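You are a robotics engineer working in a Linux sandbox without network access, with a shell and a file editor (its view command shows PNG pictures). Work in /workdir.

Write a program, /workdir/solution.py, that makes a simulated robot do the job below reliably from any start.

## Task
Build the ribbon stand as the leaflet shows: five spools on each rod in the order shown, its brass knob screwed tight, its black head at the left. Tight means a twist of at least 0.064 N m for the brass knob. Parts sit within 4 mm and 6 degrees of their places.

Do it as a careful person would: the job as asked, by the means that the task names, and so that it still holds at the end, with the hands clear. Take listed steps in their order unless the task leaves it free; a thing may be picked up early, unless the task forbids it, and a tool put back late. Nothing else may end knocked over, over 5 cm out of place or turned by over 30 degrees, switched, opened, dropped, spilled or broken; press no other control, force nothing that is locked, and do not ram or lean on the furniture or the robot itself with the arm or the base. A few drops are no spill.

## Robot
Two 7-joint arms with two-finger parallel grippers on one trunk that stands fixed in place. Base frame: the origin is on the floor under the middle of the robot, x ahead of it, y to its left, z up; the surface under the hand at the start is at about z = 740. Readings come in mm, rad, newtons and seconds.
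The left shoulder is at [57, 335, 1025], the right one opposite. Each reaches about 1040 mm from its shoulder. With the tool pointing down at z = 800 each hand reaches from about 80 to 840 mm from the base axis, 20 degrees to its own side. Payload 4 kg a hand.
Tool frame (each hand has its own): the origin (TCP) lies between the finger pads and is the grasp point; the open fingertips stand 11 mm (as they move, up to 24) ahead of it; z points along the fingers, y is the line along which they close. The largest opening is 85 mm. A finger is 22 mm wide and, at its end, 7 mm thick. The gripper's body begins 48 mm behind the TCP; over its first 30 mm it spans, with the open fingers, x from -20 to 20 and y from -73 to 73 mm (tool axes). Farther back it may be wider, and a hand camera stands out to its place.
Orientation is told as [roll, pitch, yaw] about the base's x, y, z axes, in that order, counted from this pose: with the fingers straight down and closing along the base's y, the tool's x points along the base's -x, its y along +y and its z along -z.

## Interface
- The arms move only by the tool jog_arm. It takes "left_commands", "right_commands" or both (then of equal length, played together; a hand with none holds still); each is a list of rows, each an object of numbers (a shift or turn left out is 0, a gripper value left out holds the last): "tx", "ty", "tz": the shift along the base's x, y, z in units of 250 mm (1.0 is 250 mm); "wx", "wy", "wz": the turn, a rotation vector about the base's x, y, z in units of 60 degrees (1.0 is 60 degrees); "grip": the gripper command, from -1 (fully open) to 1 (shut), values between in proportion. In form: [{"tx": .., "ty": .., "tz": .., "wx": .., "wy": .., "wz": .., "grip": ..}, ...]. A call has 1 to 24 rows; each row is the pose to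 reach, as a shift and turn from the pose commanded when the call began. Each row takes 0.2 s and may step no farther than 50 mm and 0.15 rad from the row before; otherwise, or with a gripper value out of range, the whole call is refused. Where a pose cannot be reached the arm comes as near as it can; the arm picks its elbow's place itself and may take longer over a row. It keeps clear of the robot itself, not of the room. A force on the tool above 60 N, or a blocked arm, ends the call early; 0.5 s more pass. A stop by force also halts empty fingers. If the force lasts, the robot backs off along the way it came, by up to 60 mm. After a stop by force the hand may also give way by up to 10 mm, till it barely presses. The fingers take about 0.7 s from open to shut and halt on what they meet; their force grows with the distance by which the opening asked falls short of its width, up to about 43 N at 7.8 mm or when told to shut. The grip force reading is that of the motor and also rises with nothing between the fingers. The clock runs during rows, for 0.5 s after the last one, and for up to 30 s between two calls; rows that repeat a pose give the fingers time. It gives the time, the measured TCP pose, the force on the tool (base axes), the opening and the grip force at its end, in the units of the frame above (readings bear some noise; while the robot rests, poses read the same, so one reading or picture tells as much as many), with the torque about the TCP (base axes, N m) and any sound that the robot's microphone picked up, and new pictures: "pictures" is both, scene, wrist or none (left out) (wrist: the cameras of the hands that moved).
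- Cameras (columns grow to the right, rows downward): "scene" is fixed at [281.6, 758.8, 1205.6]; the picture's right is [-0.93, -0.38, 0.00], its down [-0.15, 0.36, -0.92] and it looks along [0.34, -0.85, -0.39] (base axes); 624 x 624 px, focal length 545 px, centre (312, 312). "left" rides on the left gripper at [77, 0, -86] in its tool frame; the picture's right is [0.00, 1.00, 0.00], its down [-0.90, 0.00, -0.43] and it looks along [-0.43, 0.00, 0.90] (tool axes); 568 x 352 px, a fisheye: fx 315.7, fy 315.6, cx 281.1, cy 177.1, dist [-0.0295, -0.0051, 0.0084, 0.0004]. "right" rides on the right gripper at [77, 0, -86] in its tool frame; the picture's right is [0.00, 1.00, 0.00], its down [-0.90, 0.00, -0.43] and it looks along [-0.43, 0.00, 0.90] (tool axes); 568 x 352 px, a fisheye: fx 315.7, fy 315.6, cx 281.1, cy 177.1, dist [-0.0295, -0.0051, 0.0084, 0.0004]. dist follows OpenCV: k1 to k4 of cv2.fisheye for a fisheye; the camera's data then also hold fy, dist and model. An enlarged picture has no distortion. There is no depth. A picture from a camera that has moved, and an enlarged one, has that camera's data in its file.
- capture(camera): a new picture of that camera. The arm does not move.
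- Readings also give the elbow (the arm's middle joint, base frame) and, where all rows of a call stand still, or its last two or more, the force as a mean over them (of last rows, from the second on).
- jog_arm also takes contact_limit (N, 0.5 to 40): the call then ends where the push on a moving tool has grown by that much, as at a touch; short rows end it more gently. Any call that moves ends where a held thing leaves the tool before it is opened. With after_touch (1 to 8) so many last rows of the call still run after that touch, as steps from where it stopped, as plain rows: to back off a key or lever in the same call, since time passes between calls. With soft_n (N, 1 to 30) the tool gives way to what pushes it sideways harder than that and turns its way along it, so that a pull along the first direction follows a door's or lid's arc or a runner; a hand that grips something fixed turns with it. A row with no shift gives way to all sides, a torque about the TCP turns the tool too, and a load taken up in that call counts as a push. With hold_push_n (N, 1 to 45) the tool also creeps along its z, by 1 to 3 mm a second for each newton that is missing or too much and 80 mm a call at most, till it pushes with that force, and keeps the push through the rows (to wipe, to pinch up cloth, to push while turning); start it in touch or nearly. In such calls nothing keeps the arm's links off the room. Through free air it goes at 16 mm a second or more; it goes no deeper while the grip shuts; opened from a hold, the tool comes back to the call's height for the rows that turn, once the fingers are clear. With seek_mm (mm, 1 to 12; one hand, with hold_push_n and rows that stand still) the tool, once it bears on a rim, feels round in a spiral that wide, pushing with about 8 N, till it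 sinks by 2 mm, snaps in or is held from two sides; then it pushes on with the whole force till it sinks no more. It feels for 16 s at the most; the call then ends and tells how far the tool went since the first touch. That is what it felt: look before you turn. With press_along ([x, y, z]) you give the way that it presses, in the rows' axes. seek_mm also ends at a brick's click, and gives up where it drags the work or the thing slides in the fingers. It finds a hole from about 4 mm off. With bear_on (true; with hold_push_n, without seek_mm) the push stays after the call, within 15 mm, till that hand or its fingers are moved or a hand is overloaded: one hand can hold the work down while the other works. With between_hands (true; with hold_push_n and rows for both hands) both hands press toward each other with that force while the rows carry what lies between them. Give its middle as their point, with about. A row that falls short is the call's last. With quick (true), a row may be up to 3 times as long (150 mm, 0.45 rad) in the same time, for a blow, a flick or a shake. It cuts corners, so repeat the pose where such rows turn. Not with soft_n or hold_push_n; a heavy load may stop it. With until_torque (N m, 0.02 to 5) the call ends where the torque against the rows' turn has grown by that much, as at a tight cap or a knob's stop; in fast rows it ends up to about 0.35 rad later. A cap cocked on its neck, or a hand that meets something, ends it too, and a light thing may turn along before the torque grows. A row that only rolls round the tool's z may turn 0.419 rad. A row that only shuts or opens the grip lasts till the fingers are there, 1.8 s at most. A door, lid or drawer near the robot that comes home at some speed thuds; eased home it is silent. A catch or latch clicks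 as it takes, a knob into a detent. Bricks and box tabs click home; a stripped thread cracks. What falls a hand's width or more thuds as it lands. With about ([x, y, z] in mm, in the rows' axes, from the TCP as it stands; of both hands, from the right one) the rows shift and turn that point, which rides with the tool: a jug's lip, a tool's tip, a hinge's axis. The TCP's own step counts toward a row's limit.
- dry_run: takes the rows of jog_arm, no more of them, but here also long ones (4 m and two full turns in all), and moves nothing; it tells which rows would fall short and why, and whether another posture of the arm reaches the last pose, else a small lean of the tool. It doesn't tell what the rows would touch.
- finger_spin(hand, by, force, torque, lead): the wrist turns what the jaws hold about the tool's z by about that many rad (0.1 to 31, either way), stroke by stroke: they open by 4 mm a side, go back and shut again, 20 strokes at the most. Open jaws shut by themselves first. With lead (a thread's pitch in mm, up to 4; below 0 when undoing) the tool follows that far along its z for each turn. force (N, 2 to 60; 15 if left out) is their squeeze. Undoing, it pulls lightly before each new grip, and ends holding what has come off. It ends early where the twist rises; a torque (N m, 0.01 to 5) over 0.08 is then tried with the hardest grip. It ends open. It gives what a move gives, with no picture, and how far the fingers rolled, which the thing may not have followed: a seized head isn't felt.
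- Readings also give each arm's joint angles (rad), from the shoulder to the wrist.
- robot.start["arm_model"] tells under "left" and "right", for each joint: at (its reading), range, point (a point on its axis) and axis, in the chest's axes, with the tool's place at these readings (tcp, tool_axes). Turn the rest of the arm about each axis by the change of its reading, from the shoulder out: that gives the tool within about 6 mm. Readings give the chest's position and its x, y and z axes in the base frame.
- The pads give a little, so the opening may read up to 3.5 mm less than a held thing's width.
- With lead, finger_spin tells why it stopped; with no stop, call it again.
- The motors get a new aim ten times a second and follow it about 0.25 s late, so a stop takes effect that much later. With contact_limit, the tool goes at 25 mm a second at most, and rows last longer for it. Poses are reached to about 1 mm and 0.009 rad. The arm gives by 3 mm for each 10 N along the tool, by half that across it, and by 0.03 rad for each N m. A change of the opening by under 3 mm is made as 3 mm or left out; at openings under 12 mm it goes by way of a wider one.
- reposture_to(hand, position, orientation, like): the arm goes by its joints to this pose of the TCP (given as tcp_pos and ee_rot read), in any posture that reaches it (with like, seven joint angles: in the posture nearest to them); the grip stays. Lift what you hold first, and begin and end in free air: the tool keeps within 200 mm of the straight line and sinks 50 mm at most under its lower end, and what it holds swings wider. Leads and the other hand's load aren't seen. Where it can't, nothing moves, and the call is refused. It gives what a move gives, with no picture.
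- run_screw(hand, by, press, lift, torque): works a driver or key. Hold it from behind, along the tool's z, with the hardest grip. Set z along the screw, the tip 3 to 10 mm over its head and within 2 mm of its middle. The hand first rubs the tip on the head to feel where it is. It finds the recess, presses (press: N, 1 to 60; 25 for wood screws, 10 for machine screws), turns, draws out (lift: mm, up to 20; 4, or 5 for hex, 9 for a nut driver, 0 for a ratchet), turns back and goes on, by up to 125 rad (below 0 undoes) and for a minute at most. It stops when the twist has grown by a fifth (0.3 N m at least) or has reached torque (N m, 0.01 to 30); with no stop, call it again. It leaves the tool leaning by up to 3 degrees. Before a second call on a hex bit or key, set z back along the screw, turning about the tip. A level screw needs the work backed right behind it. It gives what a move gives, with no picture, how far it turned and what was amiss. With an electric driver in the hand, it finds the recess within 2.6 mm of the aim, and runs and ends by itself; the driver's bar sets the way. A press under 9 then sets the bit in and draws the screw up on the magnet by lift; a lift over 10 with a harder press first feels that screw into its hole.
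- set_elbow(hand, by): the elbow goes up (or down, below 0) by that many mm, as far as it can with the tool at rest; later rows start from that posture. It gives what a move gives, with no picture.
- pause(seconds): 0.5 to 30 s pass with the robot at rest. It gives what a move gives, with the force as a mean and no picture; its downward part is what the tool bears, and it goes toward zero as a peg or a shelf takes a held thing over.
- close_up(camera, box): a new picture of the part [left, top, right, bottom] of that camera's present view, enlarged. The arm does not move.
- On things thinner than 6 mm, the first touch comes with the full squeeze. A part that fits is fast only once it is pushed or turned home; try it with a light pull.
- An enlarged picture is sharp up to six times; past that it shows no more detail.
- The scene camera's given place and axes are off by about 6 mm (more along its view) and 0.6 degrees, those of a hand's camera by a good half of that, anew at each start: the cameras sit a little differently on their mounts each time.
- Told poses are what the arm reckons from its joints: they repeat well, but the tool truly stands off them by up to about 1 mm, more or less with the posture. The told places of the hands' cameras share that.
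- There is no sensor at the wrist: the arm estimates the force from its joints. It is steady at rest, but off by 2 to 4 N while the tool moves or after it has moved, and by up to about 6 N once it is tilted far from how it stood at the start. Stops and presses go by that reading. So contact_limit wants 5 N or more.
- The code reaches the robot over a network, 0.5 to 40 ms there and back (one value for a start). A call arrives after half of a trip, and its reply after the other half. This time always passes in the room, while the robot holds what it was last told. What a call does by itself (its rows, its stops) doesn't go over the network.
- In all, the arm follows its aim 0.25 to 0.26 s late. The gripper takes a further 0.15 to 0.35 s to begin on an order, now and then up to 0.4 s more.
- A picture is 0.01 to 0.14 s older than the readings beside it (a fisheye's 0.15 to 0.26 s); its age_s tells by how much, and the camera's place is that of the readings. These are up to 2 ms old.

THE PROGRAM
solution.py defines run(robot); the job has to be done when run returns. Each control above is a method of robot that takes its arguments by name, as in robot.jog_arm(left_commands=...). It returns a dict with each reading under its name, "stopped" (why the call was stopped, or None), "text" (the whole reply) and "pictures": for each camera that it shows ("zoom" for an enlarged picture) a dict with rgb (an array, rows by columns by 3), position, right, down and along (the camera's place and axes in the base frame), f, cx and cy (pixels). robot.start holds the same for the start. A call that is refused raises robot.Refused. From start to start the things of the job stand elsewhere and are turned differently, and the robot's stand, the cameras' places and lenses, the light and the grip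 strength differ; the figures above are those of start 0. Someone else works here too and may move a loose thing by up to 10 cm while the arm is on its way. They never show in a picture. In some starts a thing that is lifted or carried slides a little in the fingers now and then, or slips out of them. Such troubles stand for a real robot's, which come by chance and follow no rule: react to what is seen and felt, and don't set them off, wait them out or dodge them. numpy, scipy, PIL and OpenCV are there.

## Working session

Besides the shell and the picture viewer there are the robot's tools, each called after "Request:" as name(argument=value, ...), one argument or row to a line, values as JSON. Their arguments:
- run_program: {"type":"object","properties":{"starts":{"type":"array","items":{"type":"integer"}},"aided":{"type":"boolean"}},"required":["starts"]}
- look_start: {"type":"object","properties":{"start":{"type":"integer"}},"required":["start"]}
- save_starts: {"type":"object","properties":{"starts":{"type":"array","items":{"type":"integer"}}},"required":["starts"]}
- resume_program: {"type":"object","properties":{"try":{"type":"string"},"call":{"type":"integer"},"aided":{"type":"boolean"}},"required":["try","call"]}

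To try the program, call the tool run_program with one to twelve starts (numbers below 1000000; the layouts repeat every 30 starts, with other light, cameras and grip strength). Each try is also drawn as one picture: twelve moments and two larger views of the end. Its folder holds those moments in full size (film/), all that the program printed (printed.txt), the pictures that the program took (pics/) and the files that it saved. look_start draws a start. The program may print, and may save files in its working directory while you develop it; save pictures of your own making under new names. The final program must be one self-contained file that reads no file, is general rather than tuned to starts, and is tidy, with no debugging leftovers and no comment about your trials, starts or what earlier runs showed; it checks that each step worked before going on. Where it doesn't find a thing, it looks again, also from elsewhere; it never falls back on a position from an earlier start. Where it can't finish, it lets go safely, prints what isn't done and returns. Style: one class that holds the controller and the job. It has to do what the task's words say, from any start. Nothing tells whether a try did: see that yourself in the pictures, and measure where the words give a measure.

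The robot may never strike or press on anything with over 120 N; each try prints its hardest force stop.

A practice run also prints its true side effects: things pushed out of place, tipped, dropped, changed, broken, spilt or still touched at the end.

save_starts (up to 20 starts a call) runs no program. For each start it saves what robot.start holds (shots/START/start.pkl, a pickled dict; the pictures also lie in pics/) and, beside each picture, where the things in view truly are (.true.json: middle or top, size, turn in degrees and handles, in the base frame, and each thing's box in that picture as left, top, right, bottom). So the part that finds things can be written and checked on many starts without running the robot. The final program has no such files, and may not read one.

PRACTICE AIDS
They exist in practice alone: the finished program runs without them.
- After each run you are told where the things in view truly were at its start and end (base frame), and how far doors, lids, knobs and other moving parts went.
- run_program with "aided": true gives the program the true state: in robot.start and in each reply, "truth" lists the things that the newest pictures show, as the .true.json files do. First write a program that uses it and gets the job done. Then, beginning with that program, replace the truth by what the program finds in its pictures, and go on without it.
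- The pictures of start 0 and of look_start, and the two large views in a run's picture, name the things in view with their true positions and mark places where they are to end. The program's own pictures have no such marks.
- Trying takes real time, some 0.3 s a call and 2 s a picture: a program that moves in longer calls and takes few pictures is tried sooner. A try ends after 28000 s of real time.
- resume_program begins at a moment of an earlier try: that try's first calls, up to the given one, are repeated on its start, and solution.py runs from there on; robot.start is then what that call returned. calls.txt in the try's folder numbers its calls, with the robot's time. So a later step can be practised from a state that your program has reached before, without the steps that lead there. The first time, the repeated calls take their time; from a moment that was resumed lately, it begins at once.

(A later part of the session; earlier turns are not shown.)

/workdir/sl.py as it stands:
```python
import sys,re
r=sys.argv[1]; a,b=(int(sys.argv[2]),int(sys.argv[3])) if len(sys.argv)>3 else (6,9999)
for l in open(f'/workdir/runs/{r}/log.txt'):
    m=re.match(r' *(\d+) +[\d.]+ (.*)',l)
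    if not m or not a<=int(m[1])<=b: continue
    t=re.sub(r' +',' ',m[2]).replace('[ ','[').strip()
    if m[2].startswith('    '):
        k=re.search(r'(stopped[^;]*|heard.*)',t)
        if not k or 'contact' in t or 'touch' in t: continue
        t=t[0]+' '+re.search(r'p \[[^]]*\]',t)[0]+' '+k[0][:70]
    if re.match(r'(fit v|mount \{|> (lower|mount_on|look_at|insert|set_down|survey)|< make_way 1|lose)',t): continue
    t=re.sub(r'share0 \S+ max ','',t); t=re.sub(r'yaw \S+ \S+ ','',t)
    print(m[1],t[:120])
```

Request:
run_program(
  starts=[30,35,36,39,43,49,62,67],
  aided=true,
)

```text
start 30: the program ran to its end; ended at 821 s after 330 calls; force stops 0; side effects: none; picture: runs/033_start30/film.png
truly, at the start (base frame, mm): stand base middle [716.0, -28.0, 749.0], turned -80.0 degrees; side panel middle [685.0, 185.0, 815.0], turned -97.0 degrees; side panel middle [677.0, 125.0, 815.0], turned -97.0 degrees; spool rod middle [535.0, 53.0, 816.0], turned -79.0 degrees; red ribbon spool middle [717.0, -296.0, 751.0], turned 94.0 degrees; orange ribbon spool middle [770.0, -183.0, 751.0], turned -104.0 degrees; yellow ribbon spool middle [540.0, -334.0, 751.0], turned -88.0 degrees; green ribbon spool middle [571.0, -127.0, 751.0], turned -73.0 degrees; teal ribbon spool middle [496.0, -418.0, 751.0], turned 79.0 degrees; spool rod middle [487.0, 131.0, 816.0], turned -101.0 degrees; black ribbon spool middle [586.0, -246.0, 751.0], turned -65.0 degrees; blue ribbon spool middle [478.0, -185.0, 751.0], turned -131.0 degrees; purple ribbon spool middle [756.0, 323.0, 751.0], turned -103.0 degrees; pink ribbon spool middle [638.0, -352.0, 751.0], turned 89.0 degrees; white ribbon spool middle [732.0, -388.0, 751.0], turned -37.0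 degrees; brass knob middle [577.0, 198.0, 754.0], turned 92.0 degrees
truly, at the end (base frame, mm): stand base middle [716.0, -28.0, 749.0], turned -80.0 degrees; side panel middle [728.0, -94.0, 810.0], turned -80.0 degrees; side panel middle [704.0, 38.0, 810.0], turned -79.0 degrees; spool rod middle [675.0, -26.0, 808.0], turned 10.0 degrees; red ribbon spool middle [669.0, 11.0, 807.0], turned 10.0 degrees; orange ribbon spool middle [672.0, -11.0, 807.0], turned -170.0 degrees; yellow ribbon spool middle [677.0, -37.0, 807.0], turned 10.0 degrees; green ribbon spool middle [681.0, -58.0, 807.0], turned -170.0 degrees; teal ribbon spool middle [685.0, -81.0, 807.0], turned -170.0 degrees; spool rod middle [487.0, 131.0, 816.0], turned -101.0 degrees; black ribbon spool middle [586.0, -246.0, 751.0], turned -65.0 degrees; blue ribbon spool middle [478.0, -185.0, 751.0], turned -131.0 degrees; purple ribbon spool middle [756.0, 323.0, 751.0], turned -103.0 degrees; pink ribbon spool middle [638.0, -352.0, 751.0], turned 89.0 degrees; white ribbon spool middle [732.0, -388.0, 751.0], turned -37.0 degrees; brass knob middle [689.0, -105.0, 808.0], turned 10.0 degrees
34 the red slipped out of the fingers
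63 the orange slipped out of the fingers
calls 330

start 35: the program ran to its end; ended at 965 s after 370 calls; force stops 0; side effects: none; picture: runs/033_start35/film.png
truly, at the start (base frame, mm): stand base middle [630.0, -1.0, 749.0], turned 5.0 degrees; side panel middle [777.0, 251.0, 815.0], turned -85.0 degrees; side panel middle [782.0, 191.0, 815.0], turned -85.0 degrees; spool rod middle [458.0, 200.0, 816.0], turned 144.0 degrees; red ribbon spool middle [739.0, -283.0, 751.0], turned -78.0 degrees; orange ribbon spool middle [754.0, -143.0, 751.0], turned -128.0 degrees; yellow ribbon spool middle [481.0, -251.0, 751.0], turned 169.0 degrees; green ribbon spool middle [601.0, -143.0, 751.0], turned -111.0 degrees; teal ribbon spool middle [477.0, -401.0, 751.0], turned 114.0 degrees; spool rod middle [665.0, 141.0, 816.0], turned 119.0 degrees; black ribbon spool middle [625.0, -231.0, 751.0], turned -99.0 degrees; blue ribbon spool middle [457.0, -55.0, 751.0], turned 15.0 degrees; purple ribbon spool middle [714.0, 365.0, 751.0], turned -122.0 degrees; pink ribbon spool middle [639.0, -344.0, 751.0], turned -110.0 degrees; white ribbon spool middle [601.0, -473.0, 751.0], turned 161.0 degrees; brass knob middle [559.0, 371.0, 754.0], turned -175.0 degrees
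truly, at the end (base frame, mm): stand base middle [601.0, -80.0, 749.0], turned 26.0 degrees; side panel middle [541.0, -110.0, 810.0], turned 26.0 degrees; side panel middle [661.0, -50.0, 810.0], turned 26.0 degrees; spool rod middle [458.0, 200.0, 816.0], turned 144.0 degrees; red ribbon spool middle [577.0, -137.0, 807.0], turned 116.0 degrees; orange ribbon spool middle [597.0, -127.0, 807.0], turned 116.0 degrees; yellow ribbon spool middle [620.0, -116.0, 806.0], turned -64.0 degrees; green ribbon spool middle [640.0, -106.0, 806.0], turned 116.0 degrees; teal ribbon spool middle [660.0, -96.0, 806.0], turned -64.0 degrees; spool rod middle [610.0, -121.0, 808.0], turned 122.0 degrees; black ribbon spool middle [625.0, -231.0, 751.0], turned -99.0 degrees; blue ribbon spool middle [456.0, -56.0, 751.0], turned 12.0 degrees; purple ribbon spool middle [714.0, 365.0, 751.0], turned -122.0 degrees; pink ribbon spool middle [639.0, -344.0, 751.0], turned -110.0 degrees; white ribbon spool middle [601.0, -473.0, 751.0], turned 161.0 degrees; brass knob middle [559.0, 371.0, 754.0], turned -175.0 degrees
56 the orange slipped out of the fingers
98 the green slipped out of the fingers
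calls 370

start 36: the program ran to its end; ended at 736 s after 288 calls; force stops 0; side effects: none; picture: runs/033_start36/film.png
truly, at the start (base frame, mm): stand base middle [646.0, 1.0, 749.0], turned 169.0 degrees; side panel middle [723.0, 226.0, 815.0], turned -89.0 degrees; side panel middle [725.0, 166.0, 815.0], turned -89.0 degrees; spool rod middle [470.0, 9.0, 816.0], turned 46.0 degrees; red ribbon spool middle [756.0, -151.0, 751.0], turned -53.0 degrees; orange ribbon spool middle [668.0, -144.0, 751.0], turned -84.0 degrees; yellow ribbon spool middle [439.0, -190.0, 751.0], turned -158.0 degrees; green ribbon spool middle [550.0, -167.0, 751.0], turned -64.0 degrees; teal ribbon spool middle [480.0, -281.0, 751.0], turned 30.0 degrees; spool rod middle [443.0, 132.0, 816.0], turned -19.0 degrees; black ribbon spool middle [682.0, -279.0, 751.0], turned -85.0 degrees; blue ribbon spool middle [461.0, -105.0, 751.0], turned 176.0 degrees; purple ribbon spool middle [693.0, 314.0, 751.0], turned -4.0 degrees; pink ribbon spool middle [503.0, -372.0, 751.0], turned -86.0 degrees; white ribbon spool middle [662.0, -403.0, 751.0], turned -90.0 degrees; brass knob middle [485.0, 191.0, 754.0], turned -120.0 degrees
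truly, at the end (base frame, mm): stand base middle [646.0, 1.0, 749.0], turned 169.0 degrees; side panel middle [581.0, 14.0, 810.0], turned 169.0 degrees; side panel middle [712.0, -11.0, 810.0], turned 169.0 degrees; spool rod middle [663.0, 39.0, 808.0], turned 80.0 degrees; red ribbon spool middle [699.0, 32.0, 807.0], turned 80.0 degrees; orange ribbon spool middle [677.0, 36.0, 807.0], turned -100.0 degrees; yellow ribbon spool middle [655.0, 40.0, 806.0], turned -100.0 degrees; green ribbon spool middle [633.0, 44.0, 806.0], turned -100.0 degrees; teal ribbon spool middle [611.0, 48.0, 806.0], turned 76.0 degrees; spool rod middle [443.0, 132.0, 816.0], turned -19.0 degrees; black ribbon spool middle [682.0, -279.0, 751.0], turned -85.0 degrees; blue ribbon spool middle [460.0, -105.0, 751.0], turned 176.0 degrees; purple ribbon spool middle [693.0, 314.0, 751.0], turned -4.0 degrees; pink ribbon spool middle [503.0, -372.0, 751.0], turned -86.0 degrees; white ribbon spool middle [662.0, -403.0, 751.0], turned -90.0 degrees; brass knob middle [583.0, 53.0, 808.0], turned 80.0 degrees
38 the red slipped out of the fingers
74 the orange slipped out of the fingers
calls 288

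start 39: the program ran to its end; ended at 740 s after 311 calls; force stops 0; side effects: none; picture: runs/033_start39/film.png
truly, at the start (base frame, mm): stand base middle [532.0, 19.0, 749.0], turned -6.0 degrees; side panel middle [582.0, 221.0, 815.0], turned -76.0 degrees; side panel middle [596.0, 162.0, 815.0], turned -76.0 degrees; spool rod middle [435.0, 147.0, 816.0], turned 74.0 degrees; red ribbon spool middle [766.0, -334.0, 751.0], turned 128.0 degrees; orange ribbon spool middle [625.0, -183.0, 751.0], turned -50.0 degrees; yellow ribbon spool middle [367.0, -200.0, 751.0], turned 153.0 degrees; green ribbon spool middle [536.0, -144.0, 751.0], turned -90.0 degrees; teal ribbon spool middle [382.0, -357.0, 751.0], turned -62.0 degrees; spool rod middle [393.0, 236.0, 816.0], turned -127.0 degrees; black ribbon spool middle [475.0, -277.0, 751.0], turned -75.0 degrees; blue ribbon spool middle [452.0, -127.0, 751.0], turned -75.0 degrees; purple ribbon spool middle [570.0, 417.0, 751.0], turned -129.0 degrees; pink ribbon spool middle [522.0, -359.0, 751.0], turned -78.0 degrees; white ribbon spool middle [623.0, -283.0, 751.0], turned -86.0 degrees; brass knob middle [401.0, 349.0, 754.0], turned -145.0 degrees
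truly, at the end (base frame, mm): stand base middle [532.0, 19.0, 749.0], turned -6.0 degrees; side panel middle [599.0, 12.0, 810.0], turned -6.0 degrees; side panel middle [466.0, 26.0, 810.0], turned -6.0 degrees; spool rod middle [519.0, -20.0, 808.0], turned -96.0 degrees; red ribbon spool middle [482.0, -17.0, 807.0], turned 84.0 degrees; orange ribbon spool middle [504.0, -19.0, 807.0], turned 84.0 degrees; yellow ribbon spool middle [530.0, -21.0, 807.0], turned -95.0 degrees; green ribbon spool middle [552.0, -24.0, 807.0], turned -95.0 degrees; teal ribbon spool middle [574.0, -26.0, 807.0], turned 86.0 degrees; spool rod middle [393.0, 236.0, 816.0], turned -127.0 degrees; black ribbon spool middle [475.0, -277.0, 751.0], turned -75.0 degrees; blue ribbon spool middle [452.0, -127.0, 751.0], turned -75.0 degrees; purple ribbon spool middle [571.0, 423.0, 751.0], turned -128.0 degrees; pink ribbon spool middle [522.0, -359.0, 751.0], turned -78.0 degrees; white ribbon spool middle [623.0, -283.0, 751.0], turned -86.0 degrees; brass knob middle [401.0, 349.0, 754.0], turned -145.0 degrees
46 the red slipped out of the fingers
78 the orange slipped out of the fingers
calls 311

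start 43: the program ran to its end; ended at 1284 s after 422 calls; force stops 0; side effects: none; picture: runs/033_start43/film.png
truly, at the start (base frame, mm): stand base middle [611.0, -96.0, 749.0], turned -168.0 degrees; side panel middle [698.0, 239.0, 815.0], turned -116.0 degrees; side panel middle [672.0, 185.0, 815.0], turned -116.0 degrees; spool rod middle [563.0, 78.0, 816.0], turned -55.0 degrees; red ribbon spool middle [780.0, -347.0, 751.0], turned -100.0 degrees; orange ribbon spool middle [715.0, -251.0, 751.0], turned -80.0 degrees; yellow ribbon spool middle [478.0, -398.0, 751.0], turned 88.0 degrees; green ribbon spool middle [618.0, -239.0, 751.0], turned -96.0 degrees; teal ribbon spool middle [476.0, -500.0, 751.0], turned 29.0 degrees; spool rod middle [634.0, 44.0, 816.0], turned 118.0 degrees; black ribbon spool middle [619.0, -361.0, 751.0], turned -116.0 degrees; blue ribbon spool middle [524.0, -250.0, 751.0], turned 104.0 degrees; purple ribbon spool middle [711.0, 354.0, 751.0], turned 23.0 degrees; pink ribbon spool middle [583.0, -467.0, 751.0], turned -135.0 degrees; white ribbon spool middle [764.0, -462.0, 751.0], turned -107.0 degrees; brass knob middle [530.0, 184.0, 754.0], turned 63.0 degrees
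truly, at the end (base frame, mm): stand base middle [611.0, -96.0, 749.0], turned -168.0 degrees; side panel middle [677.0, -83.0, 810.0], turned -169.0 degrees; side panel middle [546.0, -109.0, 810.0], turned -168.0 degrees; spool rod middle [613.0, -54.0, 808.0], turned 102.0 degrees; red ribbon spool middle [649.0, -47.0, 807.0], turned 102.0 degrees; orange ribbon spool middle [628.0, -51.0, 807.0], turned -78.0 degrees; yellow ribbon spool middle [605.0, -56.0, 807.0], turned 102.0 degrees; green ribbon spool middle [584.0, -60.0, 807.0], turned -78.0 degrees; teal ribbon spool middle [560.0, -65.0, 807.0], turned 102.0 degrees; spool rod middle [634.0, 44.0, 816.0], turned 118.0 degrees; black ribbon spool middle [619.0, -361.0, 751.0], turned -116.0 degrees; blue ribbon spool middle [524.0, -250.0, 751.0], turned 104.0 degrees; purple ribbon spool middle [711.0, 354.0, 751.0], turned 23.0 degrees; pink ribbon spool middle [583.0, -467.0, 751.0], turned -135.0 degrees; white ribbon spool middle [764.0, -462.0, 751.0], turned -107.0 degrees; brass knob middle [498.0, 282.0, 754.0], turned -30.0 degrees
35 the red slipped out of the fingers
118 the teal slipped out of the fingers
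calls 422

start 49: the program ran to its end; ended at 1044 s after 321 calls; force stops 0; side effects: none; picture: runs/033_start49/film.png
truly, at the start (base frame, mm): stand base middle [704.0, -108.0, 749.0], turned 177.0 degrees; side panel middle [751.0, 134.0, 815.0], turned -113.0 degrees; side panel middle [727.0, 79.0, 815.0], turned -113.0 degrees; spool rod middle [610.0, 77.0, 816.0], turned -80.0 degrees; red ribbon spool middle [880.0, -403.0, 751.0], turned 70.0 degrees; orange ribbon spool middle [786.0, -258.0, 751.0], turned 176.0 degrees; yellow ribbon spool middle [514.0, -396.0, 751.0], turned -92.0 degrees; green ribbon spool middle [654.0, -272.0, 751.0], turned -79.0 degrees; teal ribbon spool middle [509.0, -540.0, 751.0], turned -100.0 degrees; spool rod middle [632.0, 259.0, 816.0], turned 96.0 degrees; black ribbon spool middle [773.0, -342.0, 751.0], turned -72.0 degrees; blue ribbon spool middle [533.0, -290.0, 751.0], turned -14.0 degrees; purple ribbon spool middle [753.0, 247.0, 751.0], turned 92.0 degrees; pink ribbon spool middle [584.0, -451.0, 751.0], turned -180.0 degrees; white ribbon spool middle [703.0, -499.0, 751.0], turned -154.0 degrees; brass knob middle [486.0, 300.0, 754.0], turned 156.0 degrees
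truly, at the end (base frame, mm): stand base middle [674.0, -111.0, 749.0], turned -143.0 degrees; side panel middle [727.0, -70.0, 810.0], turned -143.0 degrees; side panel middle [620.0, -151.0, 810.0], turned -143.0 degrees; spool rod middle [691.0, 41.0, 766.0], turned 69.0 degrees; red ribbon spool middle [657.0, 54.0, 767.0], turned -110.0 degrees; orange ribbon spool middle [677.0, 46.0, 766.0], turned -110.0 degrees; yellow ribbon spool middle [698.0, 39.0, 767.0], turned -110.0 degrees; green ribbon spool middle [718.0, 30.0, 766.0], turned 70.0 degrees; teal ribbon spool middle [739.0, 22.0, 766.0], turned 70.0 degrees; spool rod middle [632.0, 259.0, 816.0], turned 96.0 degrees; black ribbon spool middle [773.0, -342.0, 751.0], turned -72.0 degrees; blue ribbon spool middle [533.0, -290.0, 751.0], turned -14.0 degrees; purple ribbon spool middle [753.0, 247.0, 751.0], turned 92.0 degrees; pink ribbon spool middle [584.0, -451.0, 751.0], turned -180.0 degrees; white ribbon spool middle [703.0, -499.0, 751.0], turned -154.0 degrees; brass knob middle [486.0, 300.0, 754.0], turned 156.0 degrees
45 the red slipped out of the fingers
90 the yellow slipped out of the fingers
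Stopped, as there is no way to handle the front rod where it is. Not done: laying the front rod into its notches.
calls 321

start 62: the program ran to its end; ended at 651 s after 258 calls; force stops 0; side effects: none; picture: runs/033_start62/film.png
truly, at the start (base frame, mm): stand base middle [705.0, 27.0, 749.0], turned -65.0 degrees; side panel middle [752.0, 270.0, 815.0], turned -68.0 degrees; side panel middle [775.0, 215.0, 815.0], turned -68.0 degrees; spool rod middle [511.0, 153.0, 816.0], turned -124.0 degrees; red ribbon spool middle [761.0, -277.0, 751.0], turned -87.0 degrees; orange ribbon spool middle [723.0, -181.0, 751.0], turned 82.0 degrees; yellow ribbon spool middle [497.0, -233.0, 751.0], turned -99.0 degrees; green ribbon spool middle [631.0, -158.0, 751.0], turned -152.0 degrees; teal ribbon spool middle [549.0, -418.0, 751.0], turned 37.0 degrees; spool rod middle [458.0, 223.0, 816.0], turned -134.0 degrees; black ribbon spool middle [624.0, -252.0, 751.0], turned -104.0 degrees; blue ribbon spool middle [513.0, -37.0, 751.0], turned -160.0 degrees; purple ribbon spool middle [690.0, 371.0, 751.0], turned 75.0 degrees; pink ribbon spool middle [640.0, -367.0, 751.0], turned 115.0 degrees; white ribbon spool middle [858.0, -323.0, 751.0], turned 77.0 degrees; brass knob middle [604.0, 184.0, 754.0], turned 51.0 degrees
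truly, at the end (base frame, mm): stand base middle [705.0, 27.0, 749.0], turned -65.0 degrees; side panel middle [734.0, -33.0, 810.0], turned -65.0 degrees; side panel middle [677.0, 88.0, 810.0], turned -65.0 degrees; spool rod middle [665.0, 19.0, 808.0], turned -155.0 degrees; red ribbon spool middle [650.0, 52.0, 807.0], turned -155.0 degrees; orange ribbon spool middle [659.0, 32.0, 807.0], turned -154.0 degrees; yellow ribbon spool middle [668.0, 12.0, 807.0], turned 25.0 degrees; green ribbon spool middle [679.0, -10.0, 807.0], turned -155.0 degrees; teal ribbon spool middle [689.0, -31.0, 807.0], turned 25.0 degrees; spool rod middle [458.0, 223.0, 816.0], turned -134.0 degrees; black ribbon spool middle [624.0, -252.0, 751.0], turned -104.0 degrees; blue ribbon spool middle [513.0, -37.0, 751.0], turned -160.0 degrees; purple ribbon spool middle [690.0, 371.0, 751.0], turned 75.0 degrees; pink ribbon spool middle [579.0, -320.0, 751.0], turned 132.0 degrees; white ribbon spool middle [858.0, -323.0, 751.0], turned 77.0 degrees; brass knob middle [604.0, 184.0, 754.0], turned 51.0 degrees
35 the red slipped out of the fingers
48 the pink slipped out of the fingers
calls 258

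start 67: the program ran to its end; ended at 1430 s after 497 calls; force stops 0; side effects: rack knob on the floor; picture: runs/033_start67/film.png
truly, at the start (base frame, mm): stand base middle [487.0, 22.0, 749.0], turned -93.0 degrees; side panel middle [702.0, 174.0, 815.0], turned -63.0 degrees; side panel middle [730.0, 121.0, 815.0], turned -63.0 degrees; spool rod middle [500.0, 209.0, 816.0], turned 153.0 degrees; red ribbon spool middle [730.0, -230.0, 751.0], turned 111.0 degrees; orange ribbon spool middle [710.0, -120.0, 751.0], turned 127.0 degrees; yellow ribbon spool middle [493.0, -285.0, 751.0], turned -98.0 degrees; green ribbon spool middle [571.0, -149.0, 751.0], turned 148.0 degrees; teal ribbon spool middle [403.0, -271.0, 751.0], turned 64.0 degrees; spool rod middle [434.0, 290.0, 816.0], turned 112.0 degrees; black ribbon spool middle [598.0, -303.0, 751.0], turned -67.0 degrees; blue ribbon spool middle [468.0, -136.0, 751.0], turned -16.0 degrees; purple ribbon spool middle [725.0, 325.0, 751.0], turned -148.0 degrees; pink ribbon spool middle [498.0, -370.0, 751.0], turned -146.0 degrees; white ribbon spool middle [749.0, -328.0, 751.0], turned 168.0 degrees; brass knob middle [411.0, 441.0, 754.0], turned -58.0 degrees
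truly, at the end (base frame, mm): stand base middle [487.0, 22.0, 749.0], turned -93.0 degrees; side panel middle [490.0, 89.0, 810.0], turned -93.0 degrees; side panel middle [483.0, -44.0, 810.0], turned -93.0 degrees; spool rod middle [446.0, 15.0, 808.0], turned 176.0 degrees; red ribbon spool middle [444.0, -22.0, 807.0], turned -3.0 degrees; orange ribbon spool middle [445.0, 1.0, 807.0], turned 176.0 degrees; yellow ribbon spool middle [446.0, 24.0, 806.0], turned -4.0 degrees; green ribbon spool middle [448.0, 48.0, 806.0], turned 177.0 degrees; teal ribbon spool middle [449.0, 70.0, 806.0], turned -3.0 degrees; spool rod middle [418.0, 305.0, 816.0], turned 112.0 degrees; black ribbon spool middle [598.0, -303.0, 751.0], turned -67.0 degrees; blue ribbon spool middle [468.0, -136.0, 751.0], turned -16.0 degrees; purple ribbon spool middle [725.0, 325.0, 751.0], turned -148.0 degrees; pink ribbon spool middle [498.0, -370.0, 751.0], turned -146.0 degrees; white ribbon spool middle [749.0, -328.0, 751.0], turned 168.0 degrees; brass knob middle [451.0, 96.0, 808.0], turned -3.0 degrees
38 the red isn't where it was
53 the red slipped out of the fingers
Stopped, as the front rod is nowhere to be seen. Not done: laying the front rod into its notches.
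calls 497
```

```bash
cd /workdir && ls && wc -l src/* && python3 sl.py 033_start49 | tail -60
```

```text
bg
build.py
cfg.py
core.py
dev.py
e1.py
e10.py
e11.py
e12.py
e13.py
e14.py
e15.py
e16.py
e2.py
e3.py
e4.py
e5.py
e6.py
e7.py
e8.py
e9.py
ed.py
ev.py
kin0.py
leaflets.pkl
lg.py
lib0.py
mont.py
off.py
pics
plotl.py
pv.py
qs.py
rect.py
runs
s1.py
shots
shp.py
sl.py
solution.py
src
src_v1
src_v2
src_v3
src_v4
src_v5
src_v6
st.py
start0
t.py
t1.py
t10.py
t11.py
t12.py
t13.py
t14.py
t15.py
t16.py
t17.py
t18.py
t19.py
t2.py
t20.py
t21.py
t22.py
t23.py
t24.py
t25.py
t26.py
t27.py
t27.sh
t28.py
t29.py
t3.py
t30.py
t31.py
t32.py
t33.py
t4.py
t5.py
t6.py
t7.py
t8.py
t9.py
truth.py
tv.sh
tw.sh
twin.py
v
  524 src/00_head.py
  150 src/10_eyes.py
  171 src/12_find.py
  176 src/15_arms.py
  116 src/20_plan.py
  452 src/30_job.py
 1589 total
211 > wind 15
213 < wind 14.1
215 confirm v66 front rod +6 0.75 [1.2 -0.8 0. ] TRUTH [-0.2 -1.2 0. ] tilt 0.0 0
217 > wind 15
219 < wind 13.4
221 confirm v67 front rod +6 0.76 [1.6 -0.1 0. ] TRUTH [-0.6 -0.3 0. ] tilt 0.0 0
223 > wind 15
225 < wind 15.3
227 confirm v68 front rod +6 0.78 [1.3 -0.2 0. ] TRUTH [-0.3 -0.5 0. ] tilt 0.0 0
229 > wind 15
231 < wind 16.6
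233 confirm v69 front rod +6 0.79 [1.6 -0.5 0. ] TRUTH [-0.6 -1. 0. ] tilt 0.0 0
235 > wind 15
237 < wind 15.0
238 > knob_height front rod .
240 confirm v70 front rod +6 0.67 [1.3 -3.1 0. ] TRUTH [-0.3 -1.1 0. ] tilt 0.0 0
241 < knob_height 143.3
241 > take front rod left cost 0.43 tilt 70
247 confirm v72 front rod +6 0.83 [-1. 0.7 0. ] TRUTH [-1.3 -0.4 0. ] tilt 0.0 0
250 DROP front rod 0
252 SETBACK the front rod slipped out of the fingers
253 l p [573 105 966] heard: thud
261 detect [('front rod', [620, 67, 766], 0.0)]
261 > make_way front rod,base .
261 < make_way 0.0
261 SETBACK there is no way to handle the front rod where it is
268 detect [('front rod', [621, 67, 766], 0.0)]
268 > make_way front rod,base .
268 < make_way 0.0
268 SETBACK there is no way to handle the front rod where it is
274 detect [('front rod', [621, 68, 766], 0.0)]
274 > make_way front rod,base .
274 < make_way 0.0
274 SETBACK there is no way to handle the front rod where it is
282 detect [('front rod', [620, 67, 766], 0.0)]
282 > make_way front rod,base .
282 < make_way 0.0
282 SETBACK there is no way to handle the front rod where it is
289 detect [('front rod', [621, 67, 766], 0.0)]
289 > make_way front rod,base .
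289 < make_way 0.0
289 SETBACK there is no way to handle the front rod where it is
295 detect [('front rod', [620, 68, 766], 0.0)]
295 > make_way front rod,base .
295 < make_way 0.0
295 SETBACK there is no way to handle the front rod where it is
303 detect [('front rod', [621, 67, 766], 0.0)]
303 > make_way front rod,base .
303 < make_way 0.0
303 SETBACK there is no way to handle the front rod where it is
310 detect [('front rod', [621, 67, 766], 0.0)]
310 > make_way front rod,base .
310 < make_way 0.0
310 SETBACK there is no way to handle the front rod where it is
318 detect [('front rod', [621, 67, 766], 0.0)]
318 > make_way front rod,base .
318 < make_way 0.0
318 SETBACK there is no way to handle the front rod where it is
318 > release
321 END real 1966
```

```bash
cd /workdir && python3 sl.py 033_start67 | tail -70
```

```text
266 confirm v99 front rod +6 0.76 [0.2 0.4 0. ] TRUTH [0.4 0.8 0. ] tilt 0.0 0
268 > wind 15
270 < wind 14.1
272 confirm v100 front rod +6 0.66 [-0.9 0.8 0. ] TRUTH [-0.4 0.5 0. ] tilt 0.0 0
274 > wind 15
276 < wind 13.2
278 confirm v101 front rod +6 0.75 [-0.2 1.1 0. ] TRUTH [0.4 0.7 0. ] tilt 0.0 0
280 > wind 15
282 < wind 14.5
284 confirm v102 front rod +6 0.75 [-0.7 0.5 0. ] TRUTH [0.7 0.2 0. ] tilt 0.0 0
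286 > wind 15
288 < wind 16.2
290 confirm v103 front rod +6 0.80 [3.7 -21.8 0. ] TRUTH [0.5 0.3 0. ] tilt 0.0 0
292 > wind 15
294 < wind 15.3
295 > knob_height front rod .
297 confirm v104 front rod +6 0.71 [0.5 0.4 0. ] TRUTH [1. 0.7 0. ] tilt 0.0 0
298 < knob_height 143.9
298 > take front rod left cost 0.61 tilt 70
301 confirm v106 front rod +6 0.75 [0.2 0.8 0. ] TRUTH [1.2 1.5 0. ] tilt 0.0 0
303 DROP front rod 1
307 l p [414 176 893] stopped in row 5 (left hand): the held thing left the tool
307 SETBACK the front rod slipped out of the fingers
313 detect [('front rod', None, None)]
316 l p [559 220 1040] heard: thud, thud
316 r p [560 -220 1040] heard: thud, thud
319 detect [('front rod', None, None)]
324 detect [('front rod', None, None)]
324 SETBACK the front rod is nowhere to be seen
329 detect [('front rod', None, None)]
335 detect [('front rod', [574, 478, 765], 0.0)]
335 > take front rod left cost 0.45 tilt 80
342 confirm v131 front rod +6 0.47 [-0.3 3.4 0. ] TRUTH [17.1 -5. 1. ] tilt 88.2 90
350 refit v132 front rod 2.4 0.48 [1.5 -0. 1.8] [0 0 -2] TRUTH [1.9 17.3 0.4] tilt 90.2 92
350 confirm v132 base +2 0.67 [0.6 -0.7 0. ] TRUTH [0.3 0.7 0. ] tilt 0.0 0
353 < lower 0.3
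355 confirm v133 front rod +6 0.39
355 SETBACK the front rod isn't where it was
364 detect [('front rod', None, None)]
364 detect [('front rod', None, None), ('white', None, None)]
371 detect [('front rod', None, None), ('white', [747, -323, 753], 1.0)]
376 detect [('front rod', None, None)]
376 SETBACK the front rod is nowhere to be seen
384 detect [('front rod', None, None)]
391 detect [('front rod', None, None)]
396 detect [('front rod', None, None)]
396 SETBACK the front rod is nowhere to be seen
404 detect [('front rod', None, None)]
411 detect [('front rod', None, None)]
416 detect [('front rod', None, None)]
416 SETBACK the front rod is nowhere to be seen
424 detect [('front rod', None, None)]
431 detect [('front rod', None, None)]
436 detect [('front rod', None, None)]
436 SETBACK the front rod is nowhere to be seen
444 detect [('front rod', None, None)]
451 detect [('front rod', None, None)]
456 detect [('front rod', None, None)]
456 SETBACK the front rod is nowhere to be seen
464 detect [('front rod', None, None)]
471 detect [('front rod', None, None)]
476 detect [('front rod', None, None)]
476 SETBACK the front rod is nowhere to be seen
484 detect [('front rod', None, None)]
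484 detect [('front rod', None, None), ('white', None, None)]
491 detect [('front rod', None, None), ('white', [747, -324, 753], 1.0)]
496 detect [('front rod', None, None)]
496 SETBACK the front rod is nowhere to be seen
496 > release
497 END real 2784
```

```bash
cd /workdir && cat src/00_head.py | head -330
```

```text
"""Builds the ribbon stand of the leaflet: two panels, two rods with five spools each, two knobs.

Lengths are in mm and poses are 4 x 4 matrices in the robot's base frame. A round part has its
origin in the middle of its underside and z along its axis. The base has its origin in the middle
of its top, x to the right and y to the rear; a panel has the same axes, with its origin between
the shoulders that rest on the base.
"""
from functools import lru_cache
from itertools import islice, product
from types import SimpleNamespace

import cv2
import numpy as np
from scipy.ndimage import map_coordinates
from scipy.optimize import least_squares
from scipy.spatial.transform import Rotation

TABLE = 740.0
BENCH = ((330, 930), (-680, 620))
UP = np.array([0.0, 0.0, 1.0])
SIDE = {"left": 1, "right": -1}
UPPER_ARM, FOREARM, HAND = 421.0, 314.0, 310.0

# A knob's height on its rod after the first stroke of the wrist and when it is home; the stroke and its advance.
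STARTED, SEATED = 148.0, 143.0
STROKE, SINK = 5.2, 0.83

# The leaflet: for each rod its name, the height and depth of its notches, and its spools from the head on.
ROWS = [("front rod", (-40, 50.5), ("red", "orange", "yellow", "green", "teal")),
        ("rear rod", (40, 105), ("black", "blue", "purple", "pink", "white"))]

# Colours of the ribbons, as multiples of the mat's red, green and blue.
RIBBONS = {
    "red": (1.22, 0.42, 0.45), "orange": (1.34, 0.86, 0.54), "yellow": (1.32, 1.18, 0.56),
    "green": (0.54, 0.94, 0.53), "teal": (0.39, 0.88, 0.95), "black": (0.41, 0.39, 0.41),
    "blue": (0.46, 0.57, 1.12), "purple": (0.82, 0.46, 1.02), "pink": (1.32, 0.97, 1.15),
    "white": (1.33, 1.28, 1.35),
}


# ---- Poses

def pose(p=(0, 0, 0), turn=(0, 0, 0)):
    T = np.eye(4)
    T[:3, :3], T[:3, 3] = Rotation.from_rotvec(turn).as_matrix(), p
    return T


def yawed(x, y, z, yaw):
    return pose((x, y, z), (0, 0, yaw))


def aimed(p, tilt, bearing=0.0):
    """The tool at p, pointing down and tilted by so many degrees toward the bearing, where its camera is."""
    return yawed(*p, bearing) @ pose(turn=(0, -np.radians(tilt), 0)) @ pose(turn=(np.pi, 0, 0))


def raised(T, height):
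    return pose(height * UP) @ T


def drawn_back(T, distance):
    return T @ pose(-distance * UP)


def shifted(T, frame, step):
    """T after a shift and turn, given as six numbers in the axes of a frame."""
    return frame @ pose(step[:3], step[3:]) @ inverse(frame) @ T


def apply(T, points):
    return np.asarray(points, float) @ np.swapaxes(T[..., :3, :3], -1, -2) + (
        T[:3, 3] if T.ndim == 2 else T[..., None, :3, 3])


def inverse(T):
    return np.linalg.inv(T)


def turn_between(A, B):
    return Rotation.from_matrix(B[:3, :3] @ A[:3, :3].T).as_rotvec()


def length(v):
    return np.linalg.norm(v, axis=-1)


def apart(A, B):
    return length(A[..., :3, 3] - B[..., :3, 3])


def unit(v):
    return v / np.maximum(length(v), 1e-9)[..., None]


def heading(v):
    return np.arctan2(v[..., 1], v[..., 0])


def wrap(angle):
    return (angle + np.pi) % (2 * np.pi) - np.pi


def straight(A, B, pitch=40.0):
    """Poses on the straight way from A to B, without A."""
    turn = turn_between(A, B)
    count = int(max(apart(A, B) / pitch, length(turn) / 0.13)) + 1
    return [pose(A[:3, 3] + s * (B - A)[:3, 3], s * turn) @ pose(-A[:3, 3]) @ A
            for s in np.arange(1, count + 1) / count]


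# ---- The arm with its elbow up, for places of the wrist that are counted from the shoulder

def forearm(wrist):
    """The forearm's axes: z along it, x down and y to the left."""
    reach = length(wrist)
    slope = np.arccos(wrist[..., 2] / reach) + np.arccos(
        np.clip((FOREARM ** 2 + reach ** 2 - UPPER_ARM ** 2) / (2 * FOREARM * reach), -1, 1))
    angles = np.stack([heading(wrist), slope], -1)
    return Rotation.from_euler("ZY", angles.reshape(-1, 2)).as_matrix().reshape(*wrist.shape, 3)


def wrist_joints(wrist, tools):
    """The swing, the bend and the twist of the wrist for these tool poses."""
    M = np.swapaxes(forearm(wrist), -1, -2) @ tools[..., :3, :3]
    return np.stack([heading(M[..., 2]), np.arccos(np.clip(M[..., 2, 2], -1, 1)), -heading(M[..., 2, :])], -1)


def within_reach(wrist):
    """The wrist's place, shifted level so that the arm is neither stretched out nor has its elbow over the shoulder."""
    radius, z = length(wrist[..., :2])[..., None], wrist[..., 2:]
    near = np.maximum(330, 100 + np.sqrt(np.maximum(FOREARM ** 2 - (408 - z) ** 2, 0)))
    far = np.sqrt(np.maximum(724 ** 2 - z ** 2, 1))
    return np.concatenate([wrist[..., :2] * np.clip(radius, near, far) / radius, z], -1)


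# ---- Shapes
# A solid is (pose, half sizes, round). An edge sample is (point, tangent, two directions that have to face
# the camera for it to show, by how much); a flank sample is (point on a cylinder's axis, axis, a radius).

def circle(radius, count=24):
    a = np.arange(count) * 2 * np.pi / count
    return radius * np.c_[np.cos(a), np.sin(a), 0 * a]


def rings(radii, z):
    return np.concatenate([circle(r, 16) + z * UP for r in radii])


def grid(xs, ys, zs=0.0):
    return np.stack(np.meshgrid(xs, ys, zs, indexing="ij"), -1).reshape(-1, 3).astype(float)


def box(xs, ys, zs):
    span = np.array([xs, ys, zs], float)
    return pose(span.mean(1)), np.ptp(span, axis=1) / 2, False


def drum(radius, low, high):
    return box((-radius, radius), (-radius, radius), (low, high))[:2] + (True,)


def placed(T, solids):
    return [(T @ P, half, is_round) for P, half, is_round in solids]


def gap(solids, points, beyond=30.0):
    """Distance from each point to the nearest solid, below zero inside it, and no more than beyond."""
    flat = points.reshape(-1, 3)
    least = np.full(len(flat), beyond)
    x, y, z = np.ascontiguousarray(flat.T)
    for T, half, is_round in solids:
        mid, span = T[:3, 3], np.abs(T[:3, :3]) @ half + beyond
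        near = np.flatnonzero(z < mid[2] + span[2])
        near = near[(np.abs(x[near] - mid[0]) < span[0]) & (np.abs(y[near] - mid[1]) < span[1])]
        if len(near):
            q = np.abs((flat[near] - mid) @ T[:3, :3])
            q = np.c_[length(q[:, :2]), q[:, 2]] - half[1:] if is_round else q - half
            least[near] = np.minimum(least[near], length(np.maximum(q, 0)) + np.minimum(q.max(1), 0))
    return least.reshape(points.shape[:-1])


def skin(solids, pitch=11.0):
    """Points all over the surface of these solids."""
    points = []
    for T, half, is_round in solids:
        lattice = grid(*[np.linspace(-1, 1, int(2 * h / pitch) + 2) for h in half])
        lattice = lattice[np.abs(lattice).max(1) == 1]
        if is_round:
            lattice[:, :2] = unit(lattice[:, :2]) * np.abs(lattice[:, :2]).max(1, keepdims=True)
        points.append(apply(T, lattice * half))
    return np.concatenate(points)


def edge(points, tangents, first, second, margin=0.0):
    return np.stack(np.broadcast_arrays(points, tangents, first, second, margin * UP), 1)


def ring(radius, z, face, side=0, count=32):
    """A circle seen from above (face 1) or below (-1): its near side (1), its far side (-1) or all of it."""
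    out = circle(1, count)
    return edge(radius * out + z * UP, np.cross(UP, out), face * UP, side * out if side else face * UP, 0.2 * (not side))


def rim(radius, z, face, count=32):
    """The end of a cylinder, where it forms the outline."""
    return np.concatenate([ring(radius, z, face, -1, count), ring(radius, z, -face, 1, count)])


def line(a, b, first, second=None, pitch=4.0, inset=1.5):
    """A straight marking on a face, or the corner between two faces, given by their normals."""
    a, b = np.array(a, float), np.array(b, float)
    along = np.linspace(inset, length(b - a) - inset, max(2, int(length(b - a) / pitch)))
    looks = [(first, first, 0.2)] if second is None else [(first, -second), (-first, second), (first, second, 0.35)]
    return np.concatenate([edge(a + along[:, None] * unit(b - a), unit(b - a), *look) for look in looks])


def rectangle(x, y, half_x, half_y, z=0.0, face=1, wall=False, inset=1.5):
    corners = np.array([(1, -1, 0), (1, 1, 0), (-1, 1, 0), (-1, -1, 0)]) * (half_x, half_y, 0) + (x, y, z)
    return np.concatenate([line(a, b, face * UP, np.cross(unit(b - a), UP) if wall else None, inset=inset)
                           for a, b in zip(corners, np.roll(corners, -1, 0))])


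def shape(solids, edges=(), flanks=()):
    return SimpleNamespace(
        solids=solids, edges=np.concatenate([np.zeros((0, 5, 3)), *edges]),
        flanks=np.reshape([[z * UP, UP, (radius, 0, 0)] for radius, low, high, pitch in flanks
                           for z in np.arange(low, high, pitch)], (-1, 3, 3)))


def hull(form):
    return np.r_[skin(form.solids), form.edges[:, 0]]


def depth(form, T):
    """How far a shape in this pose reaches into the table."""
    return TABLE - apply(T, hull(form))[:, 2].min()


def part(kind, name, T, *parts):
    """A thing of the job: its pose (None while it is missing), where it may be then, and what is mounted on it."""
    return SimpleNamespace(kind=kind, name=name, T=T, guesses=[], parts=list(parts))


def capped(thing):
    return any(mounted.kind == "knob" for mounted in thing.parts)


def sort_of(thing):
    return "loaded rod" if capped(thing) else thing.kind


def has_yaw(thing, T):
    return thing.kind in ("base", "panel") or abs(T[2, 2]) < 0.99


def shape_of(thing):
    """A thing's shape, with all that is mounted on it. Under a knob the spools have play, so their edges don't count."""
    own = SHAPES["white spool" if thing.name == "white" else thing.kind]
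    whole = SimpleNamespace(**vars(own))
    for mounted in thing.parts:
        inner = shape_of(mounted)
        whole.solids = whole.solids + placed(mounted.T, inner.solids)
        for name in ("flanks",) if mounted.kind == "spool" and capped(thing) else ("edges", "flanks"):
            samples = getattr(inner, name) @ mounted.T[:3, :3].T
            samples[:, 0] += mounted.T[:3, 3]
            setattr(whole, name, np.concatenate([getattr(whole, name), samples]))
    return whole


def middle(thing, T):
    return apply(T, skin(shape_of(thing).solids).mean(0))


def panel_shape():
    right = np.array([1.0, 0, 0])
    corners = np.array([(0, y, z) for y, z in (
        (-64, 0), (-64, 69), (-50.5, 69), (-47.5, 65), (-47.5, 44), (-32.5, 44), (-32.5, 65), (-29.5, 69),
        (-13.5, 69), (18, 123), (29.5, 123), (32.5, 119), (32.5, 99), (47.5, 99), (47.5, 119), (50.5, 123),
        (64, 123), (64, 0))])
    normals = np.cross(right, unit(np.diff(corners, axis=0)))
    faces = [line(a + 4.5 * s * right, b + 4.5 * s * right, s * right, n)
             for a, b, n in zip(corners, corners[1:], normals) for s in (-1, 1)]
    across = [line(c - 4.5 * right, c + 4.5 * right, m, n, pitch=1.5)
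              for c, m, n in zip(corners[1:], normals, normals[1:])]
    blocks = [box((-4.5, 4.5), ys, zs) for ys, zs in (
        ((-64, 64), (0, 44)), ((-64, -48.5), (0, 69)), ((-31.5, 64), (0, 69)), ((18, 64), (0, 99)),
        ((18, 31.5), (0, 123)), ((48.5, 64), (0, 123)), ((-48, -28), (-16, 0)), ((2, 48), (-16, 0)))]
    slope = pose((0, 14.3, 89), (-0.528, 0, 0)), np.array([4.5, 14, 31]), False
    return shape(blocks + [slope], faces + across)


def finger_edges(s):
    seen = unit(np.array([1, -0.3 * s, -1]))
    return [line((x, s * y, -25), (x, s * y, 5), seen, pitch=2) for x, y in ((-11, 42.6), (11, 44), (11, 49.1))] + [
        line((-6, s * 42.6, 10.5), (6, s * 42.6, 10.5), seen, pitch=1),
        line((10.3, s * 43.1, 7.9), (10.3, s * 48.6, 7.9), seen, pitch=0.5, inset=0.5)]


def hand_solids(opening):
    """Body, camera, wrist and then the fingers with their linkage, in the tool's frame."""
    tip, w = 24 - 13 * (opening / 85) ** 2.6, opening / 2
    solids = [box((-22, 22), (-42, 42), (-130, -55)), box((-56, -20), (-25, 25), (-112, -68)),
              box((20, 105), (-20, 20), (-125, -88)), box((20, 95), (-48, 48), (-175, -135)),
              drum(47, -360, -130)]
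    for s in (-1, 1):
        solids += [box((-11, 11), (s * w, s * (w + 7)), (tip - 38, tip)),
                   box((-9, 9), (s * (w + 5), s * (w + 13)), (tip - 40, tip - 14)),
                   box((-14, 14), (s * (w + 2), s * (w + 24)), (tip - 62, tip - 40)),
                   box((-20, 20), (s * 10, s * (56 + opening / 5)), (-100, tip - 60))]
    return solids


@lru_cache(maxsize=None)
def hand_skin(opening):
    solids = hand_solids(opening)
    points = skin(solids)
    return points[gap(solids, points) > -1]


SLOTS = [(x, y, half) for x in (-67, 67) for y, half in ((25, 23.5), (-38, 10.5))]
SPOOL_ENDS = [ring(r, 11 + 11 * f, f, side, count) for f in (1, -1) for r, side, count in ((26.8, -1, 32), (6, 0, 16))]
SHAPES = {
    "spool": shape([drum(26, 0, 22)], SPOOL_ENDS + [
        ring(r, 11 + z * f, f, side, count) for f in (1, -1)
        for r, z, side, count in ((21.6, 11, 0, 32), (10.9, 11, 0, 20), (26.9, 9.7, 1, 32), (25.8, -9.4, 1, 32))],
        [(26, 5, 19, 6)]),
    "white spool": shape([drum(26, 0, 22)], SPOOL_ENDS + [ring(26.8, 11 - 11 * f, f, 1) for f in (1, -1)]),
    "knob": shape([drum(12, 0, 3), drum(7, 3, 16), drum(13.8, 16, 27), drum(12.5, 27, 28)],
                  [rim(13.3, 27.7, 1), rim(13.7, 16, -1), rim(12, 3, 1), rim(11.8, 0, -1), ring(3, 0, -1, count=12)],
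```

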